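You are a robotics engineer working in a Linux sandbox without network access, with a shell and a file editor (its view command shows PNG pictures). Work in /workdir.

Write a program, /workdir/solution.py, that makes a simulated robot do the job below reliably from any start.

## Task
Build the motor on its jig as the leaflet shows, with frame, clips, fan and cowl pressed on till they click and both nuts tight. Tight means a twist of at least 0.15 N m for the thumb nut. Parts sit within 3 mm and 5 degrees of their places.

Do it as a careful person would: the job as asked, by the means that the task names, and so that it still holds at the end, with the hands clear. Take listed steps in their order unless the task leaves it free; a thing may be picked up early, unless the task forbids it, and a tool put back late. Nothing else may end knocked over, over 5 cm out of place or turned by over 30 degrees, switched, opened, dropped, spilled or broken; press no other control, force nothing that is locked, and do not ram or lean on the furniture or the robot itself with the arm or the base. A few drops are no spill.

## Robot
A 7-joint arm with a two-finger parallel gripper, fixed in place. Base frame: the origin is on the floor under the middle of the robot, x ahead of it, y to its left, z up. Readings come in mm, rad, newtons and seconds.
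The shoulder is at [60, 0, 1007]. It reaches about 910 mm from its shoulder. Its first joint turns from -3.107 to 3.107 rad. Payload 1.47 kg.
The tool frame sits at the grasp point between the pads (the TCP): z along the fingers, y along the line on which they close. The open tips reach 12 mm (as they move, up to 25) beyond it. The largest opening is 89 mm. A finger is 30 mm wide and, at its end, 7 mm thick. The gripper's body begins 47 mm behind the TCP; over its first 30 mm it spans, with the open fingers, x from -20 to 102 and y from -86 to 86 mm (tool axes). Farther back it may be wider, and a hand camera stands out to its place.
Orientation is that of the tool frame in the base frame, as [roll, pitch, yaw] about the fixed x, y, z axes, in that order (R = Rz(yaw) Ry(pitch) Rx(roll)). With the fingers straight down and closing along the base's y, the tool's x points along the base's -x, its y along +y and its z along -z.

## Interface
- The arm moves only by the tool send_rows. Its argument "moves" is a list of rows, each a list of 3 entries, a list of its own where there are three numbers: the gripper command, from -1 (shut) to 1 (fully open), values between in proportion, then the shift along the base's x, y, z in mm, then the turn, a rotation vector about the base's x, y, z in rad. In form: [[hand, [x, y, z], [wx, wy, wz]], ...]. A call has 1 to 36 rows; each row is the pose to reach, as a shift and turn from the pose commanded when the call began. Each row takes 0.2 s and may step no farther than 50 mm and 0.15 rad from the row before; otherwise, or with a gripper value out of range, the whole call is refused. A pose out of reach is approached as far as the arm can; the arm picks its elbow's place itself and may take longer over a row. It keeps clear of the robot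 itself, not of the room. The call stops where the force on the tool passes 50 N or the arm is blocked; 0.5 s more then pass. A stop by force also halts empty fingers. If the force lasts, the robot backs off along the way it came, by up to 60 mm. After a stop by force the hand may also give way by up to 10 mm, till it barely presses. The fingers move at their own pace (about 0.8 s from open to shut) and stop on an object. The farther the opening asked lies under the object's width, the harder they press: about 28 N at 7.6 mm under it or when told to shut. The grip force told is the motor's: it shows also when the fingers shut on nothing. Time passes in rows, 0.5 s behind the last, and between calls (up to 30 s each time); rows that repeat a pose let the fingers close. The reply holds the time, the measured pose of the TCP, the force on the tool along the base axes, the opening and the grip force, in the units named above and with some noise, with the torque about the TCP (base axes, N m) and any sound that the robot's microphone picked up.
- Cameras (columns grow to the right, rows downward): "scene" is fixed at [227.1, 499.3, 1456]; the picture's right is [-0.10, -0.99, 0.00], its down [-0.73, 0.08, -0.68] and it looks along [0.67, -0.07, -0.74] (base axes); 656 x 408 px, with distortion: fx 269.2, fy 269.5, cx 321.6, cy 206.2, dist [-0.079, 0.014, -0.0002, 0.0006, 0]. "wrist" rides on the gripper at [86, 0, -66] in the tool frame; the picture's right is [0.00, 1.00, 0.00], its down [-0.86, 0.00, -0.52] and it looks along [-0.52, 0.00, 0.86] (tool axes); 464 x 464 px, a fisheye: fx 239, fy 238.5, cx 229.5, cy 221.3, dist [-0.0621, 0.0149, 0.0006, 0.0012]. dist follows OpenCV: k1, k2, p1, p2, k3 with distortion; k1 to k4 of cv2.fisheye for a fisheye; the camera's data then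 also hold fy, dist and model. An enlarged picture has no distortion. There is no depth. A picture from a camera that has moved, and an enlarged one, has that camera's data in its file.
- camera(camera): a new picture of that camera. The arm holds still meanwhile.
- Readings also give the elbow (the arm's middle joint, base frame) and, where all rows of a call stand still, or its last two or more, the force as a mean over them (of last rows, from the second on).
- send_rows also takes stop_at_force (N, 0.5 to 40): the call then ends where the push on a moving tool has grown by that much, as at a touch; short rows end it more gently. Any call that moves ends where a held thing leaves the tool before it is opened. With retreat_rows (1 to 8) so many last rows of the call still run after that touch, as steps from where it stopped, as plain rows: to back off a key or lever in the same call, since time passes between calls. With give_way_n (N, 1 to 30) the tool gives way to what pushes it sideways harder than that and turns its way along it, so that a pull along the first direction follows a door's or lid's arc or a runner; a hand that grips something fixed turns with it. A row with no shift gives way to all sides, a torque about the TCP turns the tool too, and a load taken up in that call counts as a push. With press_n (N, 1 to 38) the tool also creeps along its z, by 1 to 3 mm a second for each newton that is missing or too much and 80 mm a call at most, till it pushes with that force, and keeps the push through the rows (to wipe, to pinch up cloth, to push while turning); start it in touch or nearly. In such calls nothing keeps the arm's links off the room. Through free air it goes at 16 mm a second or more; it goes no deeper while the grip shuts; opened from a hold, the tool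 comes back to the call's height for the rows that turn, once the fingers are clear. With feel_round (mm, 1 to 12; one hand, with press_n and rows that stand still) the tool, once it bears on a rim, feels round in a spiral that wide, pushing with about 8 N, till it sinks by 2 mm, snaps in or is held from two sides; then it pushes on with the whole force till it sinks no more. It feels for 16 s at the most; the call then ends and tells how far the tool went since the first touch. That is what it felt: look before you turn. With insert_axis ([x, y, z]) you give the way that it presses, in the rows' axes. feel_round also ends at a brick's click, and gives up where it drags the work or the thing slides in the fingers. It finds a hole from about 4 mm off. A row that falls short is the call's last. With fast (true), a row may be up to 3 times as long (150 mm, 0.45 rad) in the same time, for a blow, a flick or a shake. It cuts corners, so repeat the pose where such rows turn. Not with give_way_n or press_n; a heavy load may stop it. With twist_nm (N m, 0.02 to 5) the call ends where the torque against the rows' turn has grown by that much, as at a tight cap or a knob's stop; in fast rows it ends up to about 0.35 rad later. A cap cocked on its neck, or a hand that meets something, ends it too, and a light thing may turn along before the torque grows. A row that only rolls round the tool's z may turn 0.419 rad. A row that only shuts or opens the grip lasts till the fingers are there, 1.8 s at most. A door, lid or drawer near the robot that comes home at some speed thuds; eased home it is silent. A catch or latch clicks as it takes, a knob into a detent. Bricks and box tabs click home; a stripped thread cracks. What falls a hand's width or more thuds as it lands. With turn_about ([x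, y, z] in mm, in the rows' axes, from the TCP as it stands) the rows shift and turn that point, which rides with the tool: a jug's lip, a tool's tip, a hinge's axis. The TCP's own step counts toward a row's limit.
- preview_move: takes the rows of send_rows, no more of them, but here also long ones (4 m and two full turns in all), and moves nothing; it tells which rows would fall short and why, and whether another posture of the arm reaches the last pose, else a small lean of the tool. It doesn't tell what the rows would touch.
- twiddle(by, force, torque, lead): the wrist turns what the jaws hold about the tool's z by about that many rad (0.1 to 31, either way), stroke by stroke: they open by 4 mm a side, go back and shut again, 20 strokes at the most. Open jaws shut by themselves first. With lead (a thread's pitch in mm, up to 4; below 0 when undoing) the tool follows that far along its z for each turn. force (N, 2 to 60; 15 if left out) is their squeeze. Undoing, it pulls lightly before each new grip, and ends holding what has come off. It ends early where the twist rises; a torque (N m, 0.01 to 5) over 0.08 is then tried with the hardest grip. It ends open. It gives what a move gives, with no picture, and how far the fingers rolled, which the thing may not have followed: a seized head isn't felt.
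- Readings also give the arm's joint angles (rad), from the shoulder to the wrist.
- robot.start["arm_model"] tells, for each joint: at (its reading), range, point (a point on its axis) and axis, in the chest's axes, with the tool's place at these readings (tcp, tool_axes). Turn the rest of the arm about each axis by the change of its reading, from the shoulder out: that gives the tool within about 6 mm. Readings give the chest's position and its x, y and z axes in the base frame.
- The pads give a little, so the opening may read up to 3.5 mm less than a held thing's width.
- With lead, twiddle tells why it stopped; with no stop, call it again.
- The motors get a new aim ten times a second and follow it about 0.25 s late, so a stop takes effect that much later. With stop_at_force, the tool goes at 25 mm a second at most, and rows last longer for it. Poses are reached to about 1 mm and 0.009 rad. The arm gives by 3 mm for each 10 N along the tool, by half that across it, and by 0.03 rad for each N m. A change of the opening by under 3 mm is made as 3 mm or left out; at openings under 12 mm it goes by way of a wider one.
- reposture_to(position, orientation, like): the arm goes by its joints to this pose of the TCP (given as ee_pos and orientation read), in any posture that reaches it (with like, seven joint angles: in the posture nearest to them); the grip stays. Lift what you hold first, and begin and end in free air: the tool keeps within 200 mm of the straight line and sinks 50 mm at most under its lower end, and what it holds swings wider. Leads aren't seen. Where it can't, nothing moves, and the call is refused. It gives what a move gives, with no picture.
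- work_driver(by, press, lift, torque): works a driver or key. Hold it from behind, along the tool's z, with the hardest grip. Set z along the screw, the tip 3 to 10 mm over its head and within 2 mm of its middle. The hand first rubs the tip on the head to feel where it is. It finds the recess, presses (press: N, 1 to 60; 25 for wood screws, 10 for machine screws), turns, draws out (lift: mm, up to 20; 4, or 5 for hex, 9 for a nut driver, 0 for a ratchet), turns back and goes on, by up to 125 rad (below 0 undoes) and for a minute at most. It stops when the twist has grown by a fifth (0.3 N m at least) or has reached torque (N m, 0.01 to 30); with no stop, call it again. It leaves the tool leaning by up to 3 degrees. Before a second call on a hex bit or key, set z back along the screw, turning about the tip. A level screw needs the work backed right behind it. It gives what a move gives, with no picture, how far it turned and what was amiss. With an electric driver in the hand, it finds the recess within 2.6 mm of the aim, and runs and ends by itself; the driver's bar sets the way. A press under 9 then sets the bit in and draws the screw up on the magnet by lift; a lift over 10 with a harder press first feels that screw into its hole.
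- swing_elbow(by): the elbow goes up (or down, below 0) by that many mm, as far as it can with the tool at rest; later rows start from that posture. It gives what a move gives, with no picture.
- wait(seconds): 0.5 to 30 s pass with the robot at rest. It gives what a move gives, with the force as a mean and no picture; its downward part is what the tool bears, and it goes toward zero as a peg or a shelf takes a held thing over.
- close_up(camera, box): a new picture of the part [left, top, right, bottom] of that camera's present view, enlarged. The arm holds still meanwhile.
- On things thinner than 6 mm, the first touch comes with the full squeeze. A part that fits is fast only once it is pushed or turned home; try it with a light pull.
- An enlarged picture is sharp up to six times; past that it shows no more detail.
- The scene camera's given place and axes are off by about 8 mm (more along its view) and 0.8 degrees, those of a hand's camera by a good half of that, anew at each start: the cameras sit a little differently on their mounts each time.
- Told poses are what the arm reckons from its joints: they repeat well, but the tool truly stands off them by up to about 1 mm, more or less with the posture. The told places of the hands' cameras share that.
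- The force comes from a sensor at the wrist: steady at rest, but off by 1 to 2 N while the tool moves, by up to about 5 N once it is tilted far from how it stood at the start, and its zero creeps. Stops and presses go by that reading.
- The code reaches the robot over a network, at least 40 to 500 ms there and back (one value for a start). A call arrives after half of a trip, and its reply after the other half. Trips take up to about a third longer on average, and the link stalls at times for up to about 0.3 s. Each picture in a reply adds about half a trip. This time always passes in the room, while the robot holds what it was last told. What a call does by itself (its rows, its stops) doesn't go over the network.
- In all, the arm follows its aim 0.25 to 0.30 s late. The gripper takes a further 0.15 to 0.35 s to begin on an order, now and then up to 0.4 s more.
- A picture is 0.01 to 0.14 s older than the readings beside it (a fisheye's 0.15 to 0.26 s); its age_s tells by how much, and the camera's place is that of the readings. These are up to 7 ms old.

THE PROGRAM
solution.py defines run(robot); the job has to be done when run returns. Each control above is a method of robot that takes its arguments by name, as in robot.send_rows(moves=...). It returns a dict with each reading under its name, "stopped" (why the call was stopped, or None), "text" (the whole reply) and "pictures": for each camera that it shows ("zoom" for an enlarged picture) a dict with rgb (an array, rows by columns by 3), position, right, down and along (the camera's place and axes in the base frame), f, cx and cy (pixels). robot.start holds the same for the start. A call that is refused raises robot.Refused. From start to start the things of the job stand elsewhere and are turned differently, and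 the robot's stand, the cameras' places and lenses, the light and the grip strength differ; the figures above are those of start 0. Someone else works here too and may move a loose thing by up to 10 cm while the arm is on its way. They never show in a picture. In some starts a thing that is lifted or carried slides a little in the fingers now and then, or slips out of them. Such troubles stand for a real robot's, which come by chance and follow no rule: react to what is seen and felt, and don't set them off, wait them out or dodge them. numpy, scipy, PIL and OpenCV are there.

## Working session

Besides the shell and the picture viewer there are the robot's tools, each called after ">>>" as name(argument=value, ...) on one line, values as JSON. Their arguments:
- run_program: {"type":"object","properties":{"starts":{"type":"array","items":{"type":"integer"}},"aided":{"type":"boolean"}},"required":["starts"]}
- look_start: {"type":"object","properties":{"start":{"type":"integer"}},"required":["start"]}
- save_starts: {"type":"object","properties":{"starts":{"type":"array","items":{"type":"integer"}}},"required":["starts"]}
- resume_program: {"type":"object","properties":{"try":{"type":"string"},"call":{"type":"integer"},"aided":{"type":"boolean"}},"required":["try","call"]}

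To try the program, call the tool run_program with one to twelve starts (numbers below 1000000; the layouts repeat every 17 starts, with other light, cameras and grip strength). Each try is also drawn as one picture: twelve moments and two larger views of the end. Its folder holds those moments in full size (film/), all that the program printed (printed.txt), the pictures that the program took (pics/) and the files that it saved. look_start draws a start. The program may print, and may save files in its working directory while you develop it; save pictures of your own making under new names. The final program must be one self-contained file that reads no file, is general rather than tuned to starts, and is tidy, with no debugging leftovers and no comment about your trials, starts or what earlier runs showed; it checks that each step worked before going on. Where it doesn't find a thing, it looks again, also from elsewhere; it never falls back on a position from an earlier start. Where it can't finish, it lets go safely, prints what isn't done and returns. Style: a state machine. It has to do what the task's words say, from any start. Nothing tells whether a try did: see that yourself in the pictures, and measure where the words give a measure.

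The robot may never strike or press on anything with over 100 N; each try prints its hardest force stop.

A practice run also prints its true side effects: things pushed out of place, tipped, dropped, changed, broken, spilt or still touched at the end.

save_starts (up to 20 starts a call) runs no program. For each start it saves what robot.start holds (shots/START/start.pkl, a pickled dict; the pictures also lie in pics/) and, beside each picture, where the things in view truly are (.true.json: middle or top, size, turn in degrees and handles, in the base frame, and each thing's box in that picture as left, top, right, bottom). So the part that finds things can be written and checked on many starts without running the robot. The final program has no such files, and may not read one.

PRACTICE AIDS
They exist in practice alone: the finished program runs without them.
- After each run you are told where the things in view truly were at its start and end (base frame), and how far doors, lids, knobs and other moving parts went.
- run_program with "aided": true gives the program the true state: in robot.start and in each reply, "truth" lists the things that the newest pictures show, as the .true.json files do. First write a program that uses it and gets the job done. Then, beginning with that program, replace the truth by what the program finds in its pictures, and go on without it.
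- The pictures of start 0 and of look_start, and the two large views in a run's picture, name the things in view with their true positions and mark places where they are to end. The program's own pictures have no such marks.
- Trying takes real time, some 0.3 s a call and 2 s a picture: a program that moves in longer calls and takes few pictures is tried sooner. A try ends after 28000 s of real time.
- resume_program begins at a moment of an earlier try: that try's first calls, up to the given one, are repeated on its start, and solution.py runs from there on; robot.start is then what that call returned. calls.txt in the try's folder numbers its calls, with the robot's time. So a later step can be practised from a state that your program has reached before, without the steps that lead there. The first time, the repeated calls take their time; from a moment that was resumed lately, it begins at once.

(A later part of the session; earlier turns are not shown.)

```bash
cd /workdir; ls; wc -l src/*; cat dev/cfg.json; ls -d */ | head -50; cat dev/build.sh
```

```text
__pycache__
dev
pics
runs
shots
solution.py
src
src_021
src_030
src_031
src_033
start0
  103 src/a_geom.py
  372 src/b_shapes.py
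  414 src/c_vision.py
  185 src/d_hand.py
  152 src/e_steps.py
  732 src/f_job.py
 1958 total
{"until":99,"slips":4,"seed":7,"off":[14,3]}
__pycache__/
dev/
pics/
runs/
shots/
src/
src_021/
src_030/
src_031/
src_033/
start0/
#!/bin/bash
cd /workdir
cat src/[a-z]_*.py > dev/main.py
if [ -n "$1" ]; then cat dev/main.py dev/$1 > solution.py; else cp dev/main.py solution.py; fi
python3 -m py_compile solution.py
```

```bash
cd /workdir; cat src/e_steps.py
```

```text
# ------------------------------------------------------------------------------------- the leaflet

@dataclass
class Step:
    """A part, its seat in the jig's frame, and how it is handled. Heights on the part count from its foot."""
    shape: Shape
    seat: np.ndarray
    span: float             # its width between the pads
    tips: float             # the height of the finger tips on it
    entry: float            # how far above its seat it begins to go in
    guide: Shape            # the thing to aim by
    side: float = 0.0       # where the camera stands when it goes in: 0 on the studs' line, PI / 2 behind the jig
    grip: tuple = (0, 0)    # the middle of the pads in its own x and y
    swivel: float = 0.0     # how far the fingers may be turned from square to it
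    short: float = 0.0      # how far above its seat the fingers have to let go
    pusher: float = 0.0     # the opening at which the finger tips bear on its top
    clicks: bool = False

    @property
    def near(self):
        """How far above its seat it may stop and still be surely in."""
        return self.short + max(4.0 if self.clicks else 2.0, (0.3 if self.shape is MAGNET else 0.12) * self.entry)

    def hold(self, turn, tilt):
        """The tool's pose in the part's frame."""
        yaw = self.side - yaw_of(self.seat) + turn
        return tool_pose((*self.grip, self.tips + 3), yaw, tilt) @ shift(z=3 - tip_reach(self.span))


def both(make):
    return [make(pose()), make(pose(yaw=PI))]


STEPS = [
    Step(DRIVE_SHIELD, shift(), 58, 1, 10, JIG, pusher=30),
    Step(BEARING, shift(z=8), 26, 3, 6.5, DRIVE_SHIELD, short=4.3, pusher=10),
    Step(FRAME, shift(z=10), 58, 46, 14, DRIVE_SHIELD, pusher=46, clicks=True),
    *both(lambda turn: Step(MAGNET, turn @ shift(z=14), 13.2, 39, 56, FRAME, grip=(0, 17.8), short=18)),
    Step(ARMATURE, shift(z=-20), 20, 94, 90, FRAME),
    Step(BRUSH_PLATE, shift(z=70), 58, -1, 56, FRAME, swivel=20 * DEG, pusher=36),
    *both(lambda turn: Step(BRUSH, turn @ shift(0, 18, 76), 10, 7, 14, BRUSH_PLATE, PI / 2, (0, 8.5))),
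    *both(lambda turn: Step(CLIP, turn @ shift(0, 20.5, 76), 19, 4, 14, BRUSH_PLATE, PI / 2, (0, 3), clicks=True)),
    *both(lambda turn: Step(SLEEVE, turn @ shift(STUD, 0, 76), 15, 3, 44, BRUSH_PLATE, pusher=9)),
    Step(BEARING, shift(z=96), 26, 1, 30, ARMATURE, PI / 2, pusher=14),
    Step(FAN_SHIELD, shift(z=96), 58, 1, 30, BRUSH_PLATE, pusher=30),
    *both(lambda turn: Step(NUT, turn @ shift(STUD, 0, 108), 23, 2, 12, FAN_SHIELD, short=6)),
    Step(FAN, shift(z=110), 45, 4, 16, ARMATURE, pusher=11, clicks=True),
    Step(COWL, shift(z=108), 57.6, 3, 18, FAN_SHIELD, pusher=44, clicks=True)]


# ---------------------------------------------------------------------------- ways to take a part

LEAST_BITE = 3.2        # how far the pads have to reach down a part's side


@dataclass
class Grasp:
    """A way to take a part: its pose counted as the hold needs it, the tool's pose in its frame, the pads' span.

    With a rest, the part is only set down again, turned like that, and falls by drop as the fingers open.
    """
    cost: float
    pose: np.ndarray
    hold: np.ndarray
    span: float
    rest: np.ndarray = None
    drop: float = 0.0
    play: float = 12.0      # how much wider than the span the fingers come down

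    @property
    def tool(self):
        return self.pose @ self.hold


def fitting_grasps(step, part, floor, jig, reachable):
    """The holds with which the part can go straight onto the motor. The fingers stay above floor."""
    twins = np.arange(0, 2 * PI, part.shape.period or 15 * DEG)
    turns = {0.0, step.swivel, -step.swivel} | ({PI} if part.shape.period == 2 * PI else set())
    for flip, twin, turn in product(part.shape.flips, twins, turns):
        frame = part.pose @ flip @ pose(yaw=twin)
        lowest = max(floor, frame[2, 3] + step.tips - 1) if step.short else floor
        for tilt in np.arange(0, 37, 2) * DEG if tilt_of(frame) < 32 * DEG else ():
            hold = step.hold(turn, tilt)
            if reachable(frame @ hold):
                shallower = max(lowest - underside(frame @ hold, step.span), 0)
                cost = tilt / DEG + shallower ** 2 + strain(jig @ step.seat @ hold)
                if shallower <= max(part.shape.face.top - step.tips - LEAST_BITE, 0):
                    yield Grasp(cost, frame, shift(z=shallower) @ hold, step.span)
                break


def strain(tool):
    """A cost for how far the wrist has to turn."""
    twist = abs(wrist_turn(tool))
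    return 1.5 * twist + 100 * max(twist - 140 * DEG, 0)


def contact(points):
    """How the pads would meet points given in the frame of the finger tips: the middle, the span and the length."""
    x, y, z = points[(abs(points[:, 0]) < 15) & (points[:, 2] < 0)].T
    firm = (abs(x) < 14) & (z < -2.2)
    patches = [np.c_[x, y, z][firm & (side > side.max(initial=-99) - 0.2)] for side in (y, -y)]
    if min(map(len, patches)) < 3:
        return None
    first, second = (patch.mean(0) for patch in patches)
    if np.linalg.norm((first - second)[::2]) > 2.5:
        return None
    return (first + second) / 2, np.ptp(y), min(np.linalg.norm(np.ptp(patch, axis=0)) for patch in patches)


def facings(frame, shape):
    """Turns, in a part's frame, whose y axis the pads may close along: across the part or, if it is short, along it."""
    round_here = shape is FRAME and tilt_of(frame) > PI / 4 or not shape.period
    across = [pose(yaw=side * PI / 2 + round_here * np.arctan2(frame[2, 1], frame[2, 0])) for side in range(4)]
    return across + [leaning(90, 0, 0), leaning(90, 0, 180)] * (shape.height < 60)


def turning_grasps(part, floor):
    """The holds from above with which the part, however it lies, can be set down again, upright if possible."""
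    shape = part.shape
    for flip in shape.flips:
        frame = part.pose @ flip
        for facing, tilt in product(facings(frame, shape), np.arange(-120, 240, 5) * DEG):
            tips = frame @ shift(*shape.centre) @ facing @ tool_pose((0, 0, 0), 0, tilt)
            for hold, span, cost in pinches(frame, shape, tips, floor) if tips[2, 2] < -0.85 else ():
                for quarters in (-1, 0, 1, 2):
                    slant, rest = tilt - quarters * PI / 2, leaning(y=90 * quarters) @ inverse(facing)
                    if -31 * DEG < slant < 81 * DEG:
                        cloud = carry(rest, shape.cloud)
                        drop = max(cloud[:, 2].min() - underside(rest @ hold, span), 0)
                        tips_over = slant > PI / 4 and (facing[2, 2] > 0.5 or shape is MAGNET)
                        detour = 0 if tilt_of(rest) < PI / 4 else 25 if tips_over else 60
                        effort = detour + 1.5 * drop + 0.3 * drop ** 2 + 0.05 * abs(slant) / DEG
                        if clearance(shift(z=drop) @ rest @ hold, span + 10, cloud) > 0.5:
                            yield Grasp(cost + effort, frame, hold, span, rest, drop)


def pinches(frame, shape, tips, floor):
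    """Holds of a part with the finger tips turned as given, at each place along it: the hold, the span and a cost."""
    tips = shift(z=max(-8, floor - underside(tips @ shift(z=-tip_reach(20)), 20))) @ tips
    points, forward = carry(inverse(tips) @ frame, shape.skin), heading(yaw_of(tips))
    for along in np.arange(-36, 37, 2.0):
        found = contact(points - along * forward @ tips[:3, :3])
        if found is None or found[1] > WIDEST - 12:
            continue
        middle, span, length = found
        pads = shift(*along * forward) @ tips @ shift(y=middle[1])
        tool = pads @ shift(z=-tip_reach(span))
        hold = inverse(frame) @ shift(z=max(floor - underside(tool, span), 0)) @ tool
        lever = np.linalg.norm(carry(pads, middle * [1, 0, 1]) - carry(frame, shape.centre))
        if clearance(hold, span + 10, shape.cloud) > 1.5:
            yield hold, span, 30 + max(12 - length, 0) + lever * len(shape.skin) / 6000 / length
```

```bash
cd /workdir; cat src/f_job.py
```

```text
# ---------------------------------------------------------------------------------- state machine

JIG_HEIGHT = 34.0       # of its boss over the bench
BACK_AREA = np.array([[(x, y, -JIG_HEIGHT) for y in range(176, 280, 4)] for x in range(-240, 251, 10)], float)
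OUTLOOKS = np.array([(x, y * turn - 30, -JIG_HEIGHT) for x, turn in ((345, 1), (115, -1), (-115, 1), (-345, -1))
                     for y in (-120, 0, 120)])
WORK_AREA = np.array([(x, y, -JIG_HEIGHT) for x in range(-380, 381, 20) for y in range(-120, 131, 20)])
NUT_TORQUE = 0.22       # N m
CRAMPED = 200           # the cost of a grasp above which the part is better pushed to where there is room
MOST_SETBACKS = 16      # in one step


class Job:
    """Each state is a method that returns the next state."""

    def __init__(self, robot):
        self.hand = Hand(robot)
        self.jig = self.palette = None
        self.loose, self.built, self.holders = [], [], []
        self.leaflet = None                         # points on it
        self.first_sights = []                      # for each outlook, the bench's plan before any part was moved
        self.first_places = []                      # the parts as they stood then
        self.part = self.last_seen = None           # the part in work, and the place to look for it
        self.grasp = self.held = None               # how it is taken, and its pose in the tool's frame
        self.goal = None                            # the part's seat as measured
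        self.push = None                            # the tool's first and last pose for pushing it out of a corner
        self.misses = []                            # the tool's poses at which the fingers failed to get it
        self.presses = 0                            # on the part since it was put in
        self.setbacks = self.fumbles = 0            # in this step, and with this grip
        self.trouble = ""

    @property
    def step(self):
        return STEPS[len(self.built)]

    @property
    def bench(self):
        return self.jig.pose[2, 3] - JIG_HEIGHT

    @property
    def motor(self):
        return [self.jig, *self.built]

    @property
    def top(self):
        """The height of the motor's top so far."""
        return max(thing.pose[2, 3] + thing.shape.height for thing in self.motor)

    def unwind(self):
        """Lifts the hand high, draws it in and brings the arm back to its usual posture."""
        hand, bearing = self.hand, bearing_of(self.hand.position)
        home = tool_pose([60, 0, self.bench + 360] + 430 * heading(bearing), bearing)
        high = hand.drawn_in(shift(z=max(self.bench + 230 - hand.aim[2, 3], 0)) @ hand.aim)
        hand.move(high, shift(*(home - high)[:3, 3]) @ high, stride=30)
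        hand.straighten(home)

    def travel(self, target, **how):
        """Goes up, across over everything in the way, and down to the target."""
        hand = self.hand
        for _ in range(2):
            if hand.tangled:
                self.unwind()
            top = max(hand.aim[2, 3], target[2, 3], self.bench + 215)
            ways = [hand.drawn_in(shift(z=top - end[2, 3]) @ end) for end in (hand.aim, target)]
            if hand.move(*ways, target, **how):
                return
            if not hand.fell_short:
                break
        raise Trouble("the arm was held up on its way")

    def obstacles(self, but=None):
        """Points on everything that stands on the bench."""
        clouds = [thing.cloud for thing in self.motor + self.loose + self.holders if thing is not but]
        return np.vstack(clouds + [self.leaflet])

    def place_leaflet(self, plans):
        """Takes the leaflet as a wall that leans back from where the plans cease to show bare bench behind the jig."""
        bare = np.zeros(BACK_AREA.shape[:2], bool)
        for plan in plans:
            bare |= plan.bare(carry(self.jig.pose, BACK_AREA))
        depths = minimum_filter1d(np.maximum(np.cumprod(bare, axis=1).sum(1) - 2, 0), 3)
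        feet = BACK_AREA[np.arange(len(depths)), depths]
        self.leaflet = carry(self.jig.pose, np.vstack([feet + [0, 0.25 * z, z] for z in range(0, 300, 10)]))

    def ferry(self, *targets, doubt=0.0):
        """Carries the part gently through the targets, and no higher than the things on the way call for.

        It may hang out of its known place in the fingers by as much as doubt.
        """
        hand, shape, points = self.hand, self.step.shape, self.obstacles()
        cloud = carry(self.held, shape.cloud)

        def lowest(tool):
            tool = shift(z=self.bench + 25 - min(carry(tool, cloud)[:, 2].min(), underside(tool, hand.width))) @ tool
            near, load = points[np.linalg.norm(points[:, :2] - tool[:2, 3], axis=1) < 320], carry(tool, cloud)
            beneath = near[cKDTree(load[:, :2]).query(near[:, :2], distance_upper_bound=14 + doubt)[0] < np.inf]
            tool = shift(z=max(beneath[:, 2].max(initial=0) + 8 - load[:, 2].min(), 0)) @ tool
            while clearance(tool, hand.width, near) < 6:
                tool = shift(z=6) @ tool
            return tool[2, 3] + doubt

        poses = [hand.aim]
        for target in targets:
            poses += path(poses[-1], target, 16, 0.1)
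        heights = maximum_filter1d([lowest(tool) for tool in poses], 3)
        ways = [hand.drawn_in(shift(z=height - tool[2, 3]) @ tool) for tool, height in zip(poses, heights)]
        if not hand.move(*ways, targets[-1], stride=20, rest=4):
            raise Trouble(f"the {shape.name} was lost or held up on the way")

    # ------------------------------------------------------------------------- getting its bearings

    def find_jig(self):
        """Looks around ahead of the robot for the jig, at any height that a bench may have."""
        hand = self.hand
        high = max(hand.position[2], 1080.0)
        hand.move(shift(z=high - hand.position[2]) @ hand.aim, width=WIDEST)
        for bearing in np.array([25, 0, 50, -25, -50]) * DEG:
            hand.straighten(tool_pose([60, 0, high] + 430 * heading(bearing), bearing))
            hand.move(rest=2)
            view = hand.look_wide()
            guesses = []
            for drop in 250 * 1.05 ** np.arange(17):
                plan = Plan(view, pose(view.eye - [0, 0, drop]), drop, 3.0)
                guesses += plan.search(JIG, 25, yaws_of(JIG, 3.0), count=2)
            guesses.sort(key=lambda guess: -guess.score)
            fits = [fit([view], guess, (5, 5, 15, 0.003, 0.003, 0.2), reach=4) for guess in guesses[:6]]
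            for guess in sorted(fits, key=lambda guess: -guess.score)[:2]:
                if guess.score > 0.5:
                    eye = guess.pose[:3, 3] + [0, 0, 300]
                    hand.move(hand.eye_at(eye, bearing_of(eye)), rest=2)
                    self.jig = self.jig_in(hand.look(guess.pose[:3, 3], 130), guess, 25)
                    if self.jig.score > 0.6:
                        if self.jig.pose[:3, 1] @ heading(bearing_of(eye)) < 0:
                            self.jig.pose = self.jig.pose @ pose(yaw=PI)
                        return self.calibrate
        raise Trouble("the jig is nowhere to be seen")

    @staticmethod
    def jig_in(view, guess, doubt):
        """The jig as one view shows it, within doubt of the guess."""
        near = seek(view, guess, (doubt, doubt, doubt, 0, 0, 0.15 * doubt * DEG), step=doubt / 10)
        return fit([view], near, (5, 5, 8, 0.01, 0.01, 0.1), reach=3)

    def calibrate(self):
        """Views the jig from all round to learn how the camera sits on the hand and how it renders colours."""
        hand, centre = self.hand, self.jig.pose[:3, 3]
        sightings = []
        for turn, slant, distance in ((110, 25, 240), (40, 40, 230), (-30, 10, 250), (-110, 35, 230), (-60, 42, 200),
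                                      (10, 20, 200)):
            yaw = bearing_of(centre) + turn * DEG
            eye = centre + distance * (np.sin(slant * DEG) * heading(yaw) + [0, 0, np.cos(slant * DEG)])
            self.travel(hand.eye_at(eye, yaw), rest=4)
            view = hand.look(carry(self.jig.pose, JIG.rims[:, :3]), 8)
            jig = self.jig_in(view, self.jig, 14)
            if jig.score > 0.5:
                edges = view.edges_of(jig)
                sightings.append((view, edges, view.trace(jig.pose, edges, 2.5)))
        if len(sightings) < 4:
            raise Trouble("the jig does not show clearly enough to calibrate the camera")
        self.jig.pose = hand.learn_mount(sightings, upright(self.jig.pose))

        def tint(spots):
            colours = [view.colours(carry(self.jig.pose, spots), [self.jig]) for view, _, _ in sightings]
            return np.median(tint_of(np.vstack(colours)), axis=0)

        self.palette = Palette(tint(JIG.spots(-25, -5)), tint(JIG.spots(8, 20) - [0, 0, 9]))
        return self.touch_jig

    def touch_jig(self):
        """Feels for the jig's height, which tells how far along the hand the camera sits."""
        hand, boss = self.hand, self.jig.pose[:3, 3]
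        self.travel(tool_pose(boss + [0, 0, 45], yaw_of(self.jig.pose)), width=30)
        if hand.move(shift(z=-35) @ hand.aim, stride=3, stop_at_force=3):
            raise Trouble("the jig is not at the height where it was seen")
        rise = hand.position[2] - tip_reach(hand.width) - boss[2]
        hand.slide_mount(rise)
        self.jig.pose = shift(z=rise) @ self.jig.pose
        self.place_leaflet([])
        return self.survey

    # ----------------------------------------------------------------------------- finding the parts

    def overlook(self, spot, height, margin, aside=0.0):
        """A view down on a spot and a margin round it, from a height over the bench."""
        hand, bearing, points = self.hand, bearing_of(spot), self.obstacles()
        eye, tilt = carry(pose((*spot[:2], self.bench), bearing), (60, aside, height)), 0.0
        while (hand.spare_reach(hand.eye_at(eye, bearing, tilt)) < 2 * SPARE_REACH
               or clearance(hand.eye_at(eye, bearing, tilt), WIDEST, points) < 15):
            eye, tilt = eye - 15 * heading(bearing), tilt + 3 * DEG
        self.travel(hand.eye_at(eye, bearing, tilt), width=WIDEST, rest=3)
        return hand.look(spot, margin)

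    def lacking(self, things):
        """The shapes of the parts that are still to be fitted and are not among the things."""
        needed = Counter(step.shape for step in STEPS[len(self.built):])
        return list((needed - Counter(thing.shape for thing in things)).elements())

    def survey(self):
        """Searches the whole bench afresh for standing parts, each time from elsewhere."""
        kept = [thing for thing in self.loose if self.stored(thing)]
        missing = self.lacking(kept)
        aside = 35 * bool(self.first_sights) * heading(2.4 * self.setbacks)
        finds, plans = [], []
        for spot in carry(self.jig.pose, OUTLOOKS) + aside:
            view = self.overlook(spot, 370, 150)
            finds += candidates(view, spot, 200, self.palette, dict.fromkeys(missing))
            plans.append(Plan(view, pose(spot), 240, 1.5, self.palette))
        found = sort_out(finds, missing, self.motor + kept)
        self.loose = kept + found
        self.holders += [Thing(HOLDERS[thing.shape], pose((*thing.pose[:2, 3], self.bench), yaw_of(self.jig.pose)))
                         for thing in found if thing.shape in STORED]
        if not self.first_sights:
            self.first_sights, self.first_places = plans, [replace(thing) for thing in found]
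            self.last_seen = self.jig.middle
            self.place_leaflet(plans)
        return self.choose

    def search(self):
        """Looks for the part wherever the bench has changed, beginning near where it last was.

        Places where the fingers have missed it again and again come last, and so do the tops of other parts.
        """
        shape, tried, unlikely = self.step.shape, [], []

        def misses_at(spot):
            return sum(gap(miss, pose(spot)) < shape.size + 20 for miss in self.misses)

        for first in sorted(self.first_sights, key=lambda plan: gap(plan.frame, pose(self.last_seen))):
            plan = Plan(self.overlook(first.frame[:3, 3], 370, 150), first.frame, 240, 1.5, self.palette)
            for spot in plan.newcomers(first, self.first_places, self.built + self.loose, self.holders, shape):
                if all(np.linalg.norm(spot - other) > 0.4 * shape.size + 5 for other in tried):
                    tried.append(spot)
                    if misses_at(spot) > 2:
                        unlikely.append(spot)
                    elif self.examine(spot):
                        return self.choose
        if self.setbacks > 3:
            beneath = sorted(self.loose, key=lambda thing: gap(thing.pose, pose(self.last_seen)))[:5]
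            unlikely += [np.r_[thing.middle[:2], thing.cloud[:, 2].max()] for thing in beneath]
        if any(self.examine(spot) for spot in sorted(unlikely, key=misses_at)):
            return self.choose
        self.setbacks += 2
        return self.survey

    def examine(self, spot):
        """Takes a close look at a spot from two sides. If the part is there, it is noted among the loose ones."""
        shape = self.step.shape
        views = [self.overlook(spot, 290, 1.3 * shape.size + 18, aside) for aside in (0, 110 * (-1) ** self.setbacks)]
        others = [thing for thing in self.motor + self.loose if gap(thing.pose, pose(spot)) < 220]
        thing = identify(views, shape, spot, others)
        painted = any(self.palette.bears_out(view, thing, others) for view in views)
        enough = 0.55 if shape in (BRUSH, SLEEVE) else 0.48 if shape.size < 20 else 0.38
        if thing.score < enough or not (painted or shape is BEARING) or self.impossible(thing, others):
            return False
        thing.pose = min((thing.pose @ flip for flip in shape.flips), key=tilt_of)
        if tilt_of(thing.pose) < 3 * DEG:
            thing.pose, thing.stray = upright(thing.pose), False
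        if abs(thing.bottom - self.bench) < 2:
            thing.pose = shift(z=self.bench - thing.bottom) @ thing.pose
        self.loose.append(thing)
        return True

    def impossible(self, thing, others):
        """Whether the thing would be sunk into one of the others or into a holder."""
        return (any(other.holds(thing.cloud, -1.0).mean() > 0.03 for other in others)
                or any(holder.holds(thing.cloud, -2.0).mean() > 0.3
                       or thing.holds(carry(holder.pose, holder.shape.spots(-np.inf, -1)), -1.5).sum() > 2
                       for holder in self.holders))

    # --------------------------------------------------------------------------------- taking a part

    def reachable(self, tool):
        return self.hand.spare_reach(tool) > SPARE_REACH

    def stored(self, part):
        return not part.stray and abs(part.bottom - self.bench - STORED.get(part.shape, -99)) < 2

    def plan_grasp(self, part):
        """The best way to take a part: for the motor if that can be done, or else to set it down in a better way."""
< truncated lines 280-453 >
... its new rest and sets it down, to take it anew."""
        hand, shape, grasp = self.hand, self.step.shape, self.grasp
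        self.goal = self.free_place()
        depth = 42 if shape is ARMATURE else 0
        over = shift(z=grasp.drop + depth + 12) @ self.goal @ inverse(self.held)
        self.ferry(tool_pose(over[:3, 3], yaw_of(over)), over)
        self.measure_held()
        start = shift(z=grasp.drop + depth + 6) @ self.goal @ inverse(self.held)
        hand.move(start, stride=10, rest=3)
        hand.settle(start, 0.8)
        end = shift(z=grasp.drop - 1.5 - self.above_goal) @ hand.aim
        hand.move(end, stride=2 + depth / 20, rest=1, stop_at_force=4)
        if self.holding and self.above_goal > grasp.drop + 10:
            hand.move(rest=2, press_n=10, feel_round=5, insert_axis=[0, 0, -1])
        if not self.holding or self.above_goal > grasp.drop + 10:
            raise Trouble(f"the {shape.name} could not be set down")
        self.let_go()
        self.setbacks += 1
        self.last_seen = np.r_[carry(self.goal, shape.centre)[:2], self.bench]
        if tilt_of(self.goal) > PI / 4:
            return self.choose if self.examine(self.last_seen) else self.search
        self.loose.append(Thing(shape, self.goal))
        return self.choose

    def let_go(self):
        """Opens the fingers and draws them back from the part."""
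        hand, self.held = self.hand, None
        hand.grip(self.grasp.span + 10)
        hand.move(hand.aim @ inverse(self.grasp.hold) @ self.hover, stride=8)

    # -------------------------------------------------------------------------------- fitting a part

    @property
    def held_thing(self):
        return Thing(self.step.shape, self.hand.pose @ self.held, stray=self.grasp.rest is not None)

    @property
    def above_goal(self):
        return self.held_thing.pose[2, 3] - self.goal[2, 3]

    @property
    def snapped(self):
        """Whether the part is one that clicks home and was heard to."""
        return self.step.clicks and any("snap" in sound or "click" in sound for sound in self.hand.sounds)

    def measure_held(self, slide=4.0, swing=6 * DEG):
        """Measures how the part sits in the fingers, where it may have slid and swung by so much."""
        view = self.hand.look(self.held_thing.bounds, 3 + slide)
        pivot = view.tool @ shift(z=tip_reach(self.grasp.span) - 5)
        thing = self.held_thing.moved(view.tool @ self.held)
        slack = np.array([0.7, 0.4, 0.4, 0.007, 0.015, 0.02 if thing.shape.period or thing.stray else 1e-5])
        seen = fit([view], thing, slack, pivot=pivot)
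        if seen.score < 0.75:
            slid = fit([view], seek(view, thing, (5, 0.8, slide, 0, swing, 0), pivot=pivot), 2 * slack, pivot=pivot)
            seen = slid if slid.score > seen.score + 0.18 else seen
        if seen.score < (0.3 if thing.stray else 0.45):
            raise Trouble(f"the {thing.shape.name} does not show in the fingers")
        self.held = inverse(view.tool) @ seen.pose

    def base_of(self, guide):
        """The jig's frame as a thing that sits on it tells."""
        if guide is self.jig:
            return guide.pose
        base = guide.pose @ inverse(STEPS[self.built.index(guide)].seat)
        return base if guide.shape.period else pose(base[:3, 3], yaw_of(self.jig.pose))

    def bring(self):
        """Carries the part to the jig, to where the camera sees both the part and its seat, and measures them."""
        hand, step = self.hand, self.step
        guide = next(thing for thing in self.motor if thing.shape is step.guide)
        seat = self.base_of(guide) @ step.seat
        rise = max(step.entry + 14, self.top + 8 - seat[2, 3])
        aside = -45 * heading(yaw_of(seat @ inverse(self.held)))
        self.ferry(shift(*aside[:2], rise) @ seat @ inverse(self.held))
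        self.measure_held()
        view = hand.look(guide.bounds, 4)
        screens = [thing for thing in self.motor if thing is not guide] + [self.held_thing]
        seen = locate(view, guide, 1.5, screens, turn=1.5 * DEG)
        if seen.score > 0.4:
            guide.pose = pose((view.reading - view.tool + seen.pose)[:3, 3], yaw_of(seen.pose))
        self.goal = self.base_of(guide) @ step.seat
        return self.insert

    def insert(self):
        """Lowers the part into its seat, feeling round for it if need be. After failures it aims a little differently.

        A part that lands on both studs would tip and jam if it were pressed, so it is only lifted and measured anew.
        """
        hand, step = self.hand, self.step
        aside = 0.9 * (self.fumbles > 1) * heading(2.4 * self.setbacks)
        turn = 2.5 * DEG * (step.shape is MAGNET) * (0, 1, -1)[self.fumbles % 3]
        start = shift(*aside[:2], step.entry + 4) @ self.goal @ pose(yaw=turn) @ inverse(self.held)
        hand.sounds.clear()
        self.presses = 0
        if not hand.move(shift(z=hand.aim[2, 3] - start[2, 3]) @ start, start, stride=25, rest=3):
            raise Trouble(f"the {step.shape.name} did not get over its seat")
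        hand.settle(start)
        hand.move(shift(z=step.short - 1.5 - self.above_goal) @ hand.aim, stride=4, rest=1, stop_at_force=5)
        on_studs = step.shape in (BRUSH_PLATE, FAN_SHIELD) and self.above_goal > 15
        if self.holding and not self.snapped and self.above_goal > step.near and not on_studs:
            hand.move(rest=2, press_n=10, feel_round=3, insert_axis=[0, 0, -1])
        if self.holding and not self.snapped and step.clicks:
            hand.move(shift(z=-8 - self.above_goal) @ hand.aim, stride=1, rest=2, stop_at_force=15)
        amiss = self.above_goal > step.near or gap(self.held_thing.pose, self.goal) > 5
        if self.holding and not self.snapped and amiss and self.draw_up():
            raise Trouble(f"the {step.shape.name} does not go in")
        return self.release

    def draw_up(self):
        """Eases off and lifts the part from what it has met. False if it sticks there."""
        hand = self.hand
        hand.move(shift(z=0.3 * max(hand.force[2], 0) + 1) @ hand.aim, rest=1)
        rise = max(self.step.entry + 4 - self.above_goal, 2)
        return hand.move(shift(z=rise) @ hand.aim, stride=2, rest=3, stop_at_force=5) or not self.holding

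    def release(self):
        """Lets go and draws the fingers up."""
        hand, step = self.hand, self.step
        self.held = None
        hand.grip(self.grasp.span + 8)
        hand.move(shift(z=max(step.entry - step.short, step.shape.height - step.tips) + 12) @ hand.aim, stride=10)
        return self.press if step.clicks and not self.snapped else self.check

    def press(self):
        """Pushes the part home with the finger tips."""
        hand, step = self.hand, self.step
        self.presses += 1
        top = step.shape.height if step.shape is ARMATURE else step.shape.face.top
        x, y, z = carry(self.goal, (*step.grip, top))
        touch = tool_pose((x, y, z + tip_reach(step.pusher)), yaw_of(self.jig.pose) + step.side)
        clear = shift(z=max(step.entry, self.top - z, step.shape.height - top) + 10) @ touch
        hand.move(shift(z=max(hand.aim[2, 3] - clear[2, 3], 0)) @ clear, clear, width=step.pusher, rest=3)
        hand.move(shift(z=-2) @ touch, stride=4, stop_at_force=4)
        for force in (24, 36) if step.clicks else (10,):
            if not self.snapped:
                hand.move(rest=10, press_n=force)
        hand.move(shift(z=clear[2, 3] - hand.aim[2, 3]) @ hand.aim, stride=10)
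        return self.check

    def inspect(self, thing, yaw):
        """A thing on the jig as two close-ups show it, one aslant from yaw and one from straight above."""
        hand, top = self.hand, max(self.top, thing.pose[2, 3] + thing.shape.height)
        views = []
        for aside in (80, 0):
            eye = np.r_[thing.middle[:2], max(top + 105, thing.middle[2] + 130)] + aside * heading(yaw)
            tool = hand.eye_at(eye, yaw)
            hand.move(shift(z=max(tool[2, 3] - hand.aim[2, 3], 0)) @ hand.aim)
            hand.move(tool, width=WIDEST, rest=4)
            views.append(hand.look(thing.bounds, 8))
        turns = thing.shape.period > 0
        near = seek(views[1], thing, (2.4, 2.4, 0, 0, 0, 3 * DEG * turns), self.motor)
        near = seek(views[0], near, (0, 0, 8, 0, 0, 0), self.motor)
        fits = [fit(views, start, (2, 2, 3, 0.02, 0.02, 0.05 * turns + 1e-5), self.motor) for start in (thing, near)]
        return max(fits, key=lambda seen: seen.score)

    def check(self):
        """Sees whether the part sits where it belongs, from another side if need be."""
        step, name = self.step, self.step.shape.name
        for side in (0, 90, 45):
            seen = self.inspect(Thing(step.shape, self.goal), yaw_of(self.jig.pose) + side * DEG)
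            if seen.score > 0.5:
                break
        self.part, self.last_seen = seen, seen.middle
        if self.snapped:
            self.part = seen if seen.score > 0.5 else Thing(step.shape, self.goal)
            return self.count_in
        if seen.score < 0.35:
            self.examine(self.goal[:3, 3])
            raise Trouble(f"the {name} does not show in its seat")
        if step.shape is NUT:
            return self.fasten
        if seen.pose[2, 3] - self.goal[2, 3] < 2.5 and not step.clicks:
            return self.count_in
        if self.presses < 2:
            return self.press
        self.loose.append(seen.moved(upright(seen.pose)))
        raise Trouble(f"the {name} does not go home")

    def fasten(self):
        """Grips the nut upright and runs it down its stud, stroke by stroke, until it is tight."""
        hand, step, nut = self.hand, self.step, self.part
        for _ in range(8):
            grip = tool_pose(nut.pose[:3, 3] + [0, 0, 6.5 + tip_reach(step.span)], yaw_of(self.jig.pose))
            hand.move(shift(z=max(hand.aim[2, 3] - grip[2, 3], 0)) @ grip, width=step.span + 12, rest=2)
            hand.move(grip, stride=15, rest=2)
            hand.settle(grip)
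            reply = hand.read(hand.robot.twiddle(by=16, force=20, torque=NUT_TORQUE, lead=0.9))
            hand.aim = hand.pose.copy()
            hand.grip(step.span + 12)
            view = hand.look(nut.bounds, 8)
            seen = fit([view], seek(view, nut, (0.8, 0.8, 4, 0, 0, 0), step=0.4), (0.3, 0.3, 3, 0.01, 0.01, 1e-5))
            if seen.score < 0.5:
                raise Trouble("the nut does not show on its stud")
            nut.pose = upright(seen.pose)
            if "torque asked" in reply["text"] and nut.pose[2, 3] < self.goal[2, 3] + 1.8:
                hand.move(shift(z=30) @ hand.aim, stride=10)
                return self.count_in
        raise Trouble("the nut does not get tight")

    def count_in(self):
        """Notes the part as fitted and goes on to the next step."""
        place = pose((*self.part.pose[:2, 3], self.goal[2, 3]), yaw_of(self.part.pose))
        self.built.append(Thing(self.part.shape, place))
        self.part, self.misses, self.setbacks = None, [], 0
        return self.choose if len(self.built) < len(STEPS) else self.withdraw

    # ---------------------------------------------------------------------------- setbacks and ending

    @property
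    def holding(self):
        return self.held is not None and self.hand.width > self.grasp.span - 6

    def advance(self, state):
        """Runs one state and returns the next."""
        try:
            return state()
        except (Trouble, ValueError, self.hand.robot.Refused) as trouble:
            self.setbacks, self.fumbles, self.trouble = self.setbacks + 1, self.fumbles + 1, str(trouble)
            self.hand.aim = self.hand.pose.copy()
            if state == self.withdraw or self.setbacks > MOST_SETBACKS + 2:
                return None if state == self.withdraw else self.withdraw
            if self.holding and (state == self.recover or self.fumbles > 3 or self.setbacks > MOST_SETBACKS):
                return self.put_down
            if self.setbacks > MOST_SETBACKS:
                return self.withdraw
            return self.recover if self.first_sights else self.find_jig

    def recover(self):
        """Goes on with the part if the fingers still have it, or else looks for it."""
        hand = self.hand
        if self.held is not None:
            hand.grip(0)
            if hand.width > 4 and not hand.reply["stopped"]:
                slid, self.grasp.span = abs(hand.width - self.grasp.span) > 3, hand.width
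                if slid and self.step.shape is not ARMATURE:
                    return self.put_down
                if hand.tangled:
                    self.unwind()
                self.measure_held(0.35 * self.step.shape.height + 2, 14 * DEG)
                return self.bring if self.grasp.rest is None else self.set_down
            self.last_seen, self.held = hand.position.copy(), None
        hand.grip(hand.width + 8)
        self.loose = [thing for thing in self.loose if thing is not self.part]
        return self.search if self.step.shape in self.lacking(self.loose) else self.choose

    def put_down(self):
        """Lowers what the fingers hold onto the nearest free spot, however it hangs in them, and lets go."""
        hand, size, points = self.hand, self.step.shape.size, thinned(self.obstacles(), 6)
        low = shift(z=self.bench + 1 - underside(hand.aim, hand.width)) @ hand.aim
        spots = np.vstack([hand.position, carry(self.jig.pose, WORK_AREA)])[:, :2]
        room = cKDTree(points[:, :2]).query(spots)[0]
        costs = 0.05 * np.linalg.norm(spots - spots[0], axis=1) + np.maximum(size + 15 - room, 0)
        places = (pose((*spot, low[2, 3]), bearing_of(spot) - bearing_of(spots[0])) @ pose(lean=turn_of(low))
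                  for spot in spots[np.argsort(costs)])
        free = (tool for tool in places if self.reachable(tool) and clearance(tool, hand.width + 10, points) > 3)
        place = next(free, low)
        if gap(place, low) > 1:
            self.ferry(shift(z=2 * size + 10) @ place, doubt=size)
        hand.move(place, stride=4, rest=1, stop_at_force=3)
        self.let_go()
        self.last_seen = hand.position.copy()
        return self.search if self.setbacks <= MOST_SETBACKS else self.withdraw

    def withdraw(self):
        """Opens the fingers, lifts the hand clear and says what is left undone."""
        hand = self.hand
        undone = [step.shape.name for step in STEPS[len(self.built):]]
        print(f"Not done: {', '.join(undone)} ({self.trouble})." if undone else "The motor is built.")
        hand.grip(hand.width + 8)
        hand.move(shift(z=120) @ hand.aim if self.jig is None else
                  hand.drawn_in(shift(z=max(self.bench + 320 - hand.aim[2, 3], 0)) @ hand.aim), stride=25, rest=2)


def run(robot):
    job = Job(robot)
    state = job.find_jig
    while state:
        state = job.advance(state)
```

```bash
cd /workdir; sed -n 276,456p src/f_job.py
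```

```text
        return not part.stray and abs(part.bottom - self.bench - STORED.get(part.shape, -99)) < 2

    def plan_grasp(self, part):
        """The best way to take a part: for the motor if that can be done, or else to set it down in a better way."""
        stored, points = self.stored(part), self.obstacles(part)
        points = points[np.linalg.norm((points - part.middle)[:, :2], axis=1) < 260]
        points = points[~part.holds(points, 1.0)]

        def best_of(grasps, floor, best):
            above = points[points[:, 2] > floor + 1]
            for grasp in sorted(grasps, key=lambda grasp: grasp.cost):
                if grasp.cost < best.cost and self.reachable(grasp.tool):
                    room = clearance(grasp.tool, grasp.span + grasp.play, above)
                    if room < 1:
                        grasp.play /= 2
                        room = min(clearance(grasp.tool, grasp.span + grasp.play, above), 1)
                    if room < -2:
                        continue
                    misses = sum(alike(grasp.tool, miss) for miss in self.misses)
                    grasp.cost += (strain(grasp.tool) + 2 * max(8 - room, 0) + 25 * max(-room, 0)
                                   + 40 * (1 - part.score) + 25 * misses ** 2)
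                    best = min(best, grasp, key=lambda grasp: grasp.cost)
            return best

        best, floors = Grasp(np.inf, None, None, 0), (part.bottom - 9 * stored, max(part.bottom - 9, self.bench))
        for floor in floors:
            if best.hold is None:
                best = best_of(fitting_grasps(self.step, part, floor, self.jig.pose, self.reachable), floor, best)
        for rise in () if stored and best.hold is not None else (0, 5, 10, 15):
            if best.cost > 60 + 4 * rise:
                best = best_of(turning_grasps(part, floors[0] + rise), floors[0], best)
        return best

    def choose(self):
        """Picks the handiest of the loose parts that the step calls for."""
        plans = [(self.plan_grasp(thing), thing) for thing in self.loose if thing.shape is self.step.shape]
        if not plans or self.setbacks > MOST_SETBACKS:
            raise Trouble(f"no {self.step.shape.name} is to be had")
        self.grasp, self.part = min(plans, key=lambda plan: plan[0].cost)
        self.last_seen = self.part.middle
        self.push = self.way_out() if self.grasp.cost > CRAMPED and not self.stored(self.part) else None
        if self.push:
            return self.nudge
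        if self.grasp.hold is None:
            raise Trouble(f"the fingers cannot get at the {self.step.shape.name}")
        self.part.pose = self.grasp.pose
        return self.approach

    def way_out(self):
        """The tool's first and last pose for a push that gives the part the most room, if there is one."""
        part, cloud, points = self.part, self.part.cloud, thinned(self.obstacles(self.part), 3)
        points = points[np.linalg.norm((points - part.middle)[:, :2], axis=1) < 260]
        beside, rolls = cKDTree(points[:, :2]), abs(part.pose[2, 2]) < 0.5 and not part.shape.period

        def overreach(point):
            return max(np.linalg.norm((point - self.hand.shoulder)[:2]) - 740, 0)

        def merit(yaw):
            way = heading(yaw)
            x, y, _ = carry(inverse(self.jig.pose), part.middle + 50 * way)
            jammed = max(part.holds(points - length * way, -0.5).sum() for length in range(5, 51, 5))
            return (min(beside.query((cloud + 50 * way)[:, :2])[0].min(), 40) - max(abs(x) - 380, -120 - y, 0)
                    - 15 * rolls * (1 - abs(part.pose[:3, 2] @ way)) - 0.5 * jammed
                    - 1.5 * (overreach(part.middle + 50 * way) - overreach(part.middle)))

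        heights, tilts = np.arange(self.bench + 2, cloud[:, 2].max() - 4, 4), np.radians([0, 30, 55, -10])
        for yaw in sorted((yaw for yaw in np.arange(0, 360, 15) * DEG if merit(yaw) > -15), key=merit, reverse=True):
            way, across = heading(yaw), heading(yaw + PI / 2)
            ahead = cloud[abs((cloud - part.middle) @ across) < 19]
            behind = part.middle + (((ahead - part.middle) @ way).min() - 20) * way
            for aside, height, tilt, quarters in product((0, 11, -11), heights, tilts, (1, 3, 0, 2)):
                start = tool_pose(behind + aside * across, yaw + quarters * PI / 2, tilt) @ shift(z=-tip_reach(0))
                tools = [shift(*length * way[:2], height - underside(start, 0)) @ start for length in (0, 20, 40, 60)]
                if strain(start) < 10 and (not aside or quarters % 2) and clearance(tools[0], 0, cloud) > 1 and all(
                        self.reachable(tool) and clearance(tool, 0, points) > 1 for tool in tools):
                    return tools[0], tools[-1]
        return None

    def nudge(self):
        """Pushes the part out of a corner with the shut fingers."""
        hand, (start, end) = self.hand, self.push
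        back = shift(z=self.bench - self.part.cloud[:, 2].max() - 20)
        self.travel(start @ back, width=0, rest=2)
        if hand.move(start, stride=5, stop_at_force=5):
            hand.move(end, stride=3, stop_at_force=12)
        hand.move(shift(*(start - end)[:3, 3] / 12) @ hand.aim, hand.aim @ back, stride=10)
        self.loose.remove(self.part)
        self.setbacks += 1
        return self.search

    @property
    def hover(self):
        """The tool's pose on the part, drawn back until the finger tips are clear of it."""
        hold = self.grasp.hold
        return hold @ shift(z=carry(inverse(hold), self.step.shape.cloud)[:, 2].min() - tip_reach(self.grasp.span) - 14)

    def approach(self):
        """Hovers over the part and measures it from there, or from farther back if it does not show well."""
        hand, part = self.hand, self.part
        enough = 0.4 if part.stray else max(0.7 - 0.04 * self.setbacks, 0.55)
        self.travel(hand.drawn_in(part.pose @ self.hover), width=self.grasp.span + self.grasp.play, rest=4)
        for _ in range(2):
            seen, hovering = locate(hand.look(part.bounds, 8), part, 6), hand.aim
            if seen.score < enough:
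                hand.move(hovering @ shift(z=-70), rest=4)
                seen = locate(hand.look(part.bounds, 8), part, 6)
                if seen.score < enough:
                    raise Trouble(f"the {part.shape.name} is not where it was")
                hand.move(hovering, stride=25, rest=3)
            moved, part.pose = gap(seen.pose, part.pose), seen.pose if part.stray else upright(seen.pose)
            hand.settle(part.pose @ self.hover, 0.8)
            if moved < 3:
                break
        return self.pick

    def pick(self):
        """Goes down on the part, grips it and lifts it."""
        hand, part, grasp = self.hand, self.part, self.grasp
        grasp.pose = part.pose
        self.misses.append(grasp.tool)
        hand.move(shift(*(grasp.tool[:3, 3] - hand.position)) @ hand.aim, stride=5, rest=2, stop_at_force=6)
        if np.linalg.norm(hand.position - grasp.tool[:3, 3]) > 2.5:
            raise Trouble(f"the fingers met something on their way to the {part.shape.name}")
        hand.grip(0)
        if abs(hand.width - grasp.span) > (1.5 + 0.1 * self.setbacks if grasp.rest is None else 4):
            raise Trouble(f"the fingers did not close on the {part.shape.name}")
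        self.held = shift(y=-(inverse(hand.pose) @ grasp.tool)[1, 3]) @ inverse(hand.pose) @ part.pose
        self.loose.remove(part)
        self.fumbles = 0
        kept = hand.move(shift(z=45 if part.shape is ARMATURE else 15) @ hand.aim, stride=8)
        if self.holding and hand.position[2] < grasp.tool[2, 3] + 5:
            self.let_go()
            raise Trouble(f"what the fingers took for the {part.shape.name} does not come loose")
        if grasp.rest is None:
            self.misses.pop()
        if not kept:
            raise Trouble(f"the {part.shape.name} did not come up with the fingers")
        return self.bring if grasp.rest is None else self.set_down

    def free_place(self):
        """A pose on the bench for the held part in its new rest, where the hand has room now and to take it again.

        The armature can only be stood up in its stand.
        """
        hand, shape, grasp, points = self.hand, self.step.shape, self.grasp, thinned(self.obstacles(), 6)
        lying = shift(*-carry(grasp.rest, shape.centre)[:2], -carry(grasp.rest, shape.cloud)[:, 2].min()) @ grasp.rest
        stands, steep = tilt_of(grasp.rest) < PI / 4, tilt_of(grasp.rest @ grasp.hold) < 135 * DEG
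        spots = carry(self.jig.pose, WORK_AREA)
        if shape is ARMATURE and stands:
            spots = np.array([carry(thing.pose, (0, 0, STORED[shape]))
                              for thing in self.holders if thing.shape is HOLDERS[shape]])
        room = cKDTree(points[:, :2]).query(spots[:, :2])[0] - shape.radius
        costs = (np.maximum(70 - room, 0) + 0.1 * abs(np.linalg.norm(spots - hand.shoulder, axis=1) - 600)
                 + 0.05 * np.linalg.norm(spots - hand.position, axis=1))
        if len(spots) > 1:
            near_edge = np.maximum(2 * shape.size - 140 - WORK_AREA[:, 1], 0)
            costs += 30 * np.maximum(10 - room, 0) + (not stands) * near_edge
        best = np.inf, None
        for cost, spot in sorted(zip(costs, spots), key=lambda entry: entry[0]):
            for turn in [turn * DEG for turn in range(-135, 136, 15) if abs(turn) >= 60 or not steep]:
                place = pose(spot, bearing_of(spot) + turn) @ lying
                tool = shift(z=grasp.drop) @ place @ grasp.hold
                over_work_area = abs(carry(inverse(self.jig.pose) @ tool, (0, 0, -200))[0]) < 430
                if cost > best[0] or not self.reachable(tool) or not (over_work_area or shape is ARMATURE):
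                    continue
                towards_top = np.arctan2(place[1, 2], place[0, 2]) if abs(place[2, 2]) < 0.7 else yaw_of(tool)
                again = tool_pose(spot + [0, 0, shape.size + 10], towards_top, -20 * DEG * (not stands))
                now, later = (clearance(each, grasp.span + 12, points) for each in (tool, again))
                total = (cost + max(35 - now, 0) + 5 * abs(turn - wrist_turn(hand.pose)) + strain(again)
                         + 2 * max(12 - later, 0) + 60 * (not self.reachable(again)))
                if now > 5 and total < best[0]:
                    best = total, place
        if best[1] is None:
            raise Trouble(f"there is no room to set the {shape.name} down")
        return best[1]

    def set_down(self):
        """Turns the part to its new rest and sets it down, to take it anew."""
        hand, shape, grasp = self.hand, self.step.shape, self.grasp
        self.goal = self.free_place()
        depth = 42 if shape is ARMATURE else 0
```

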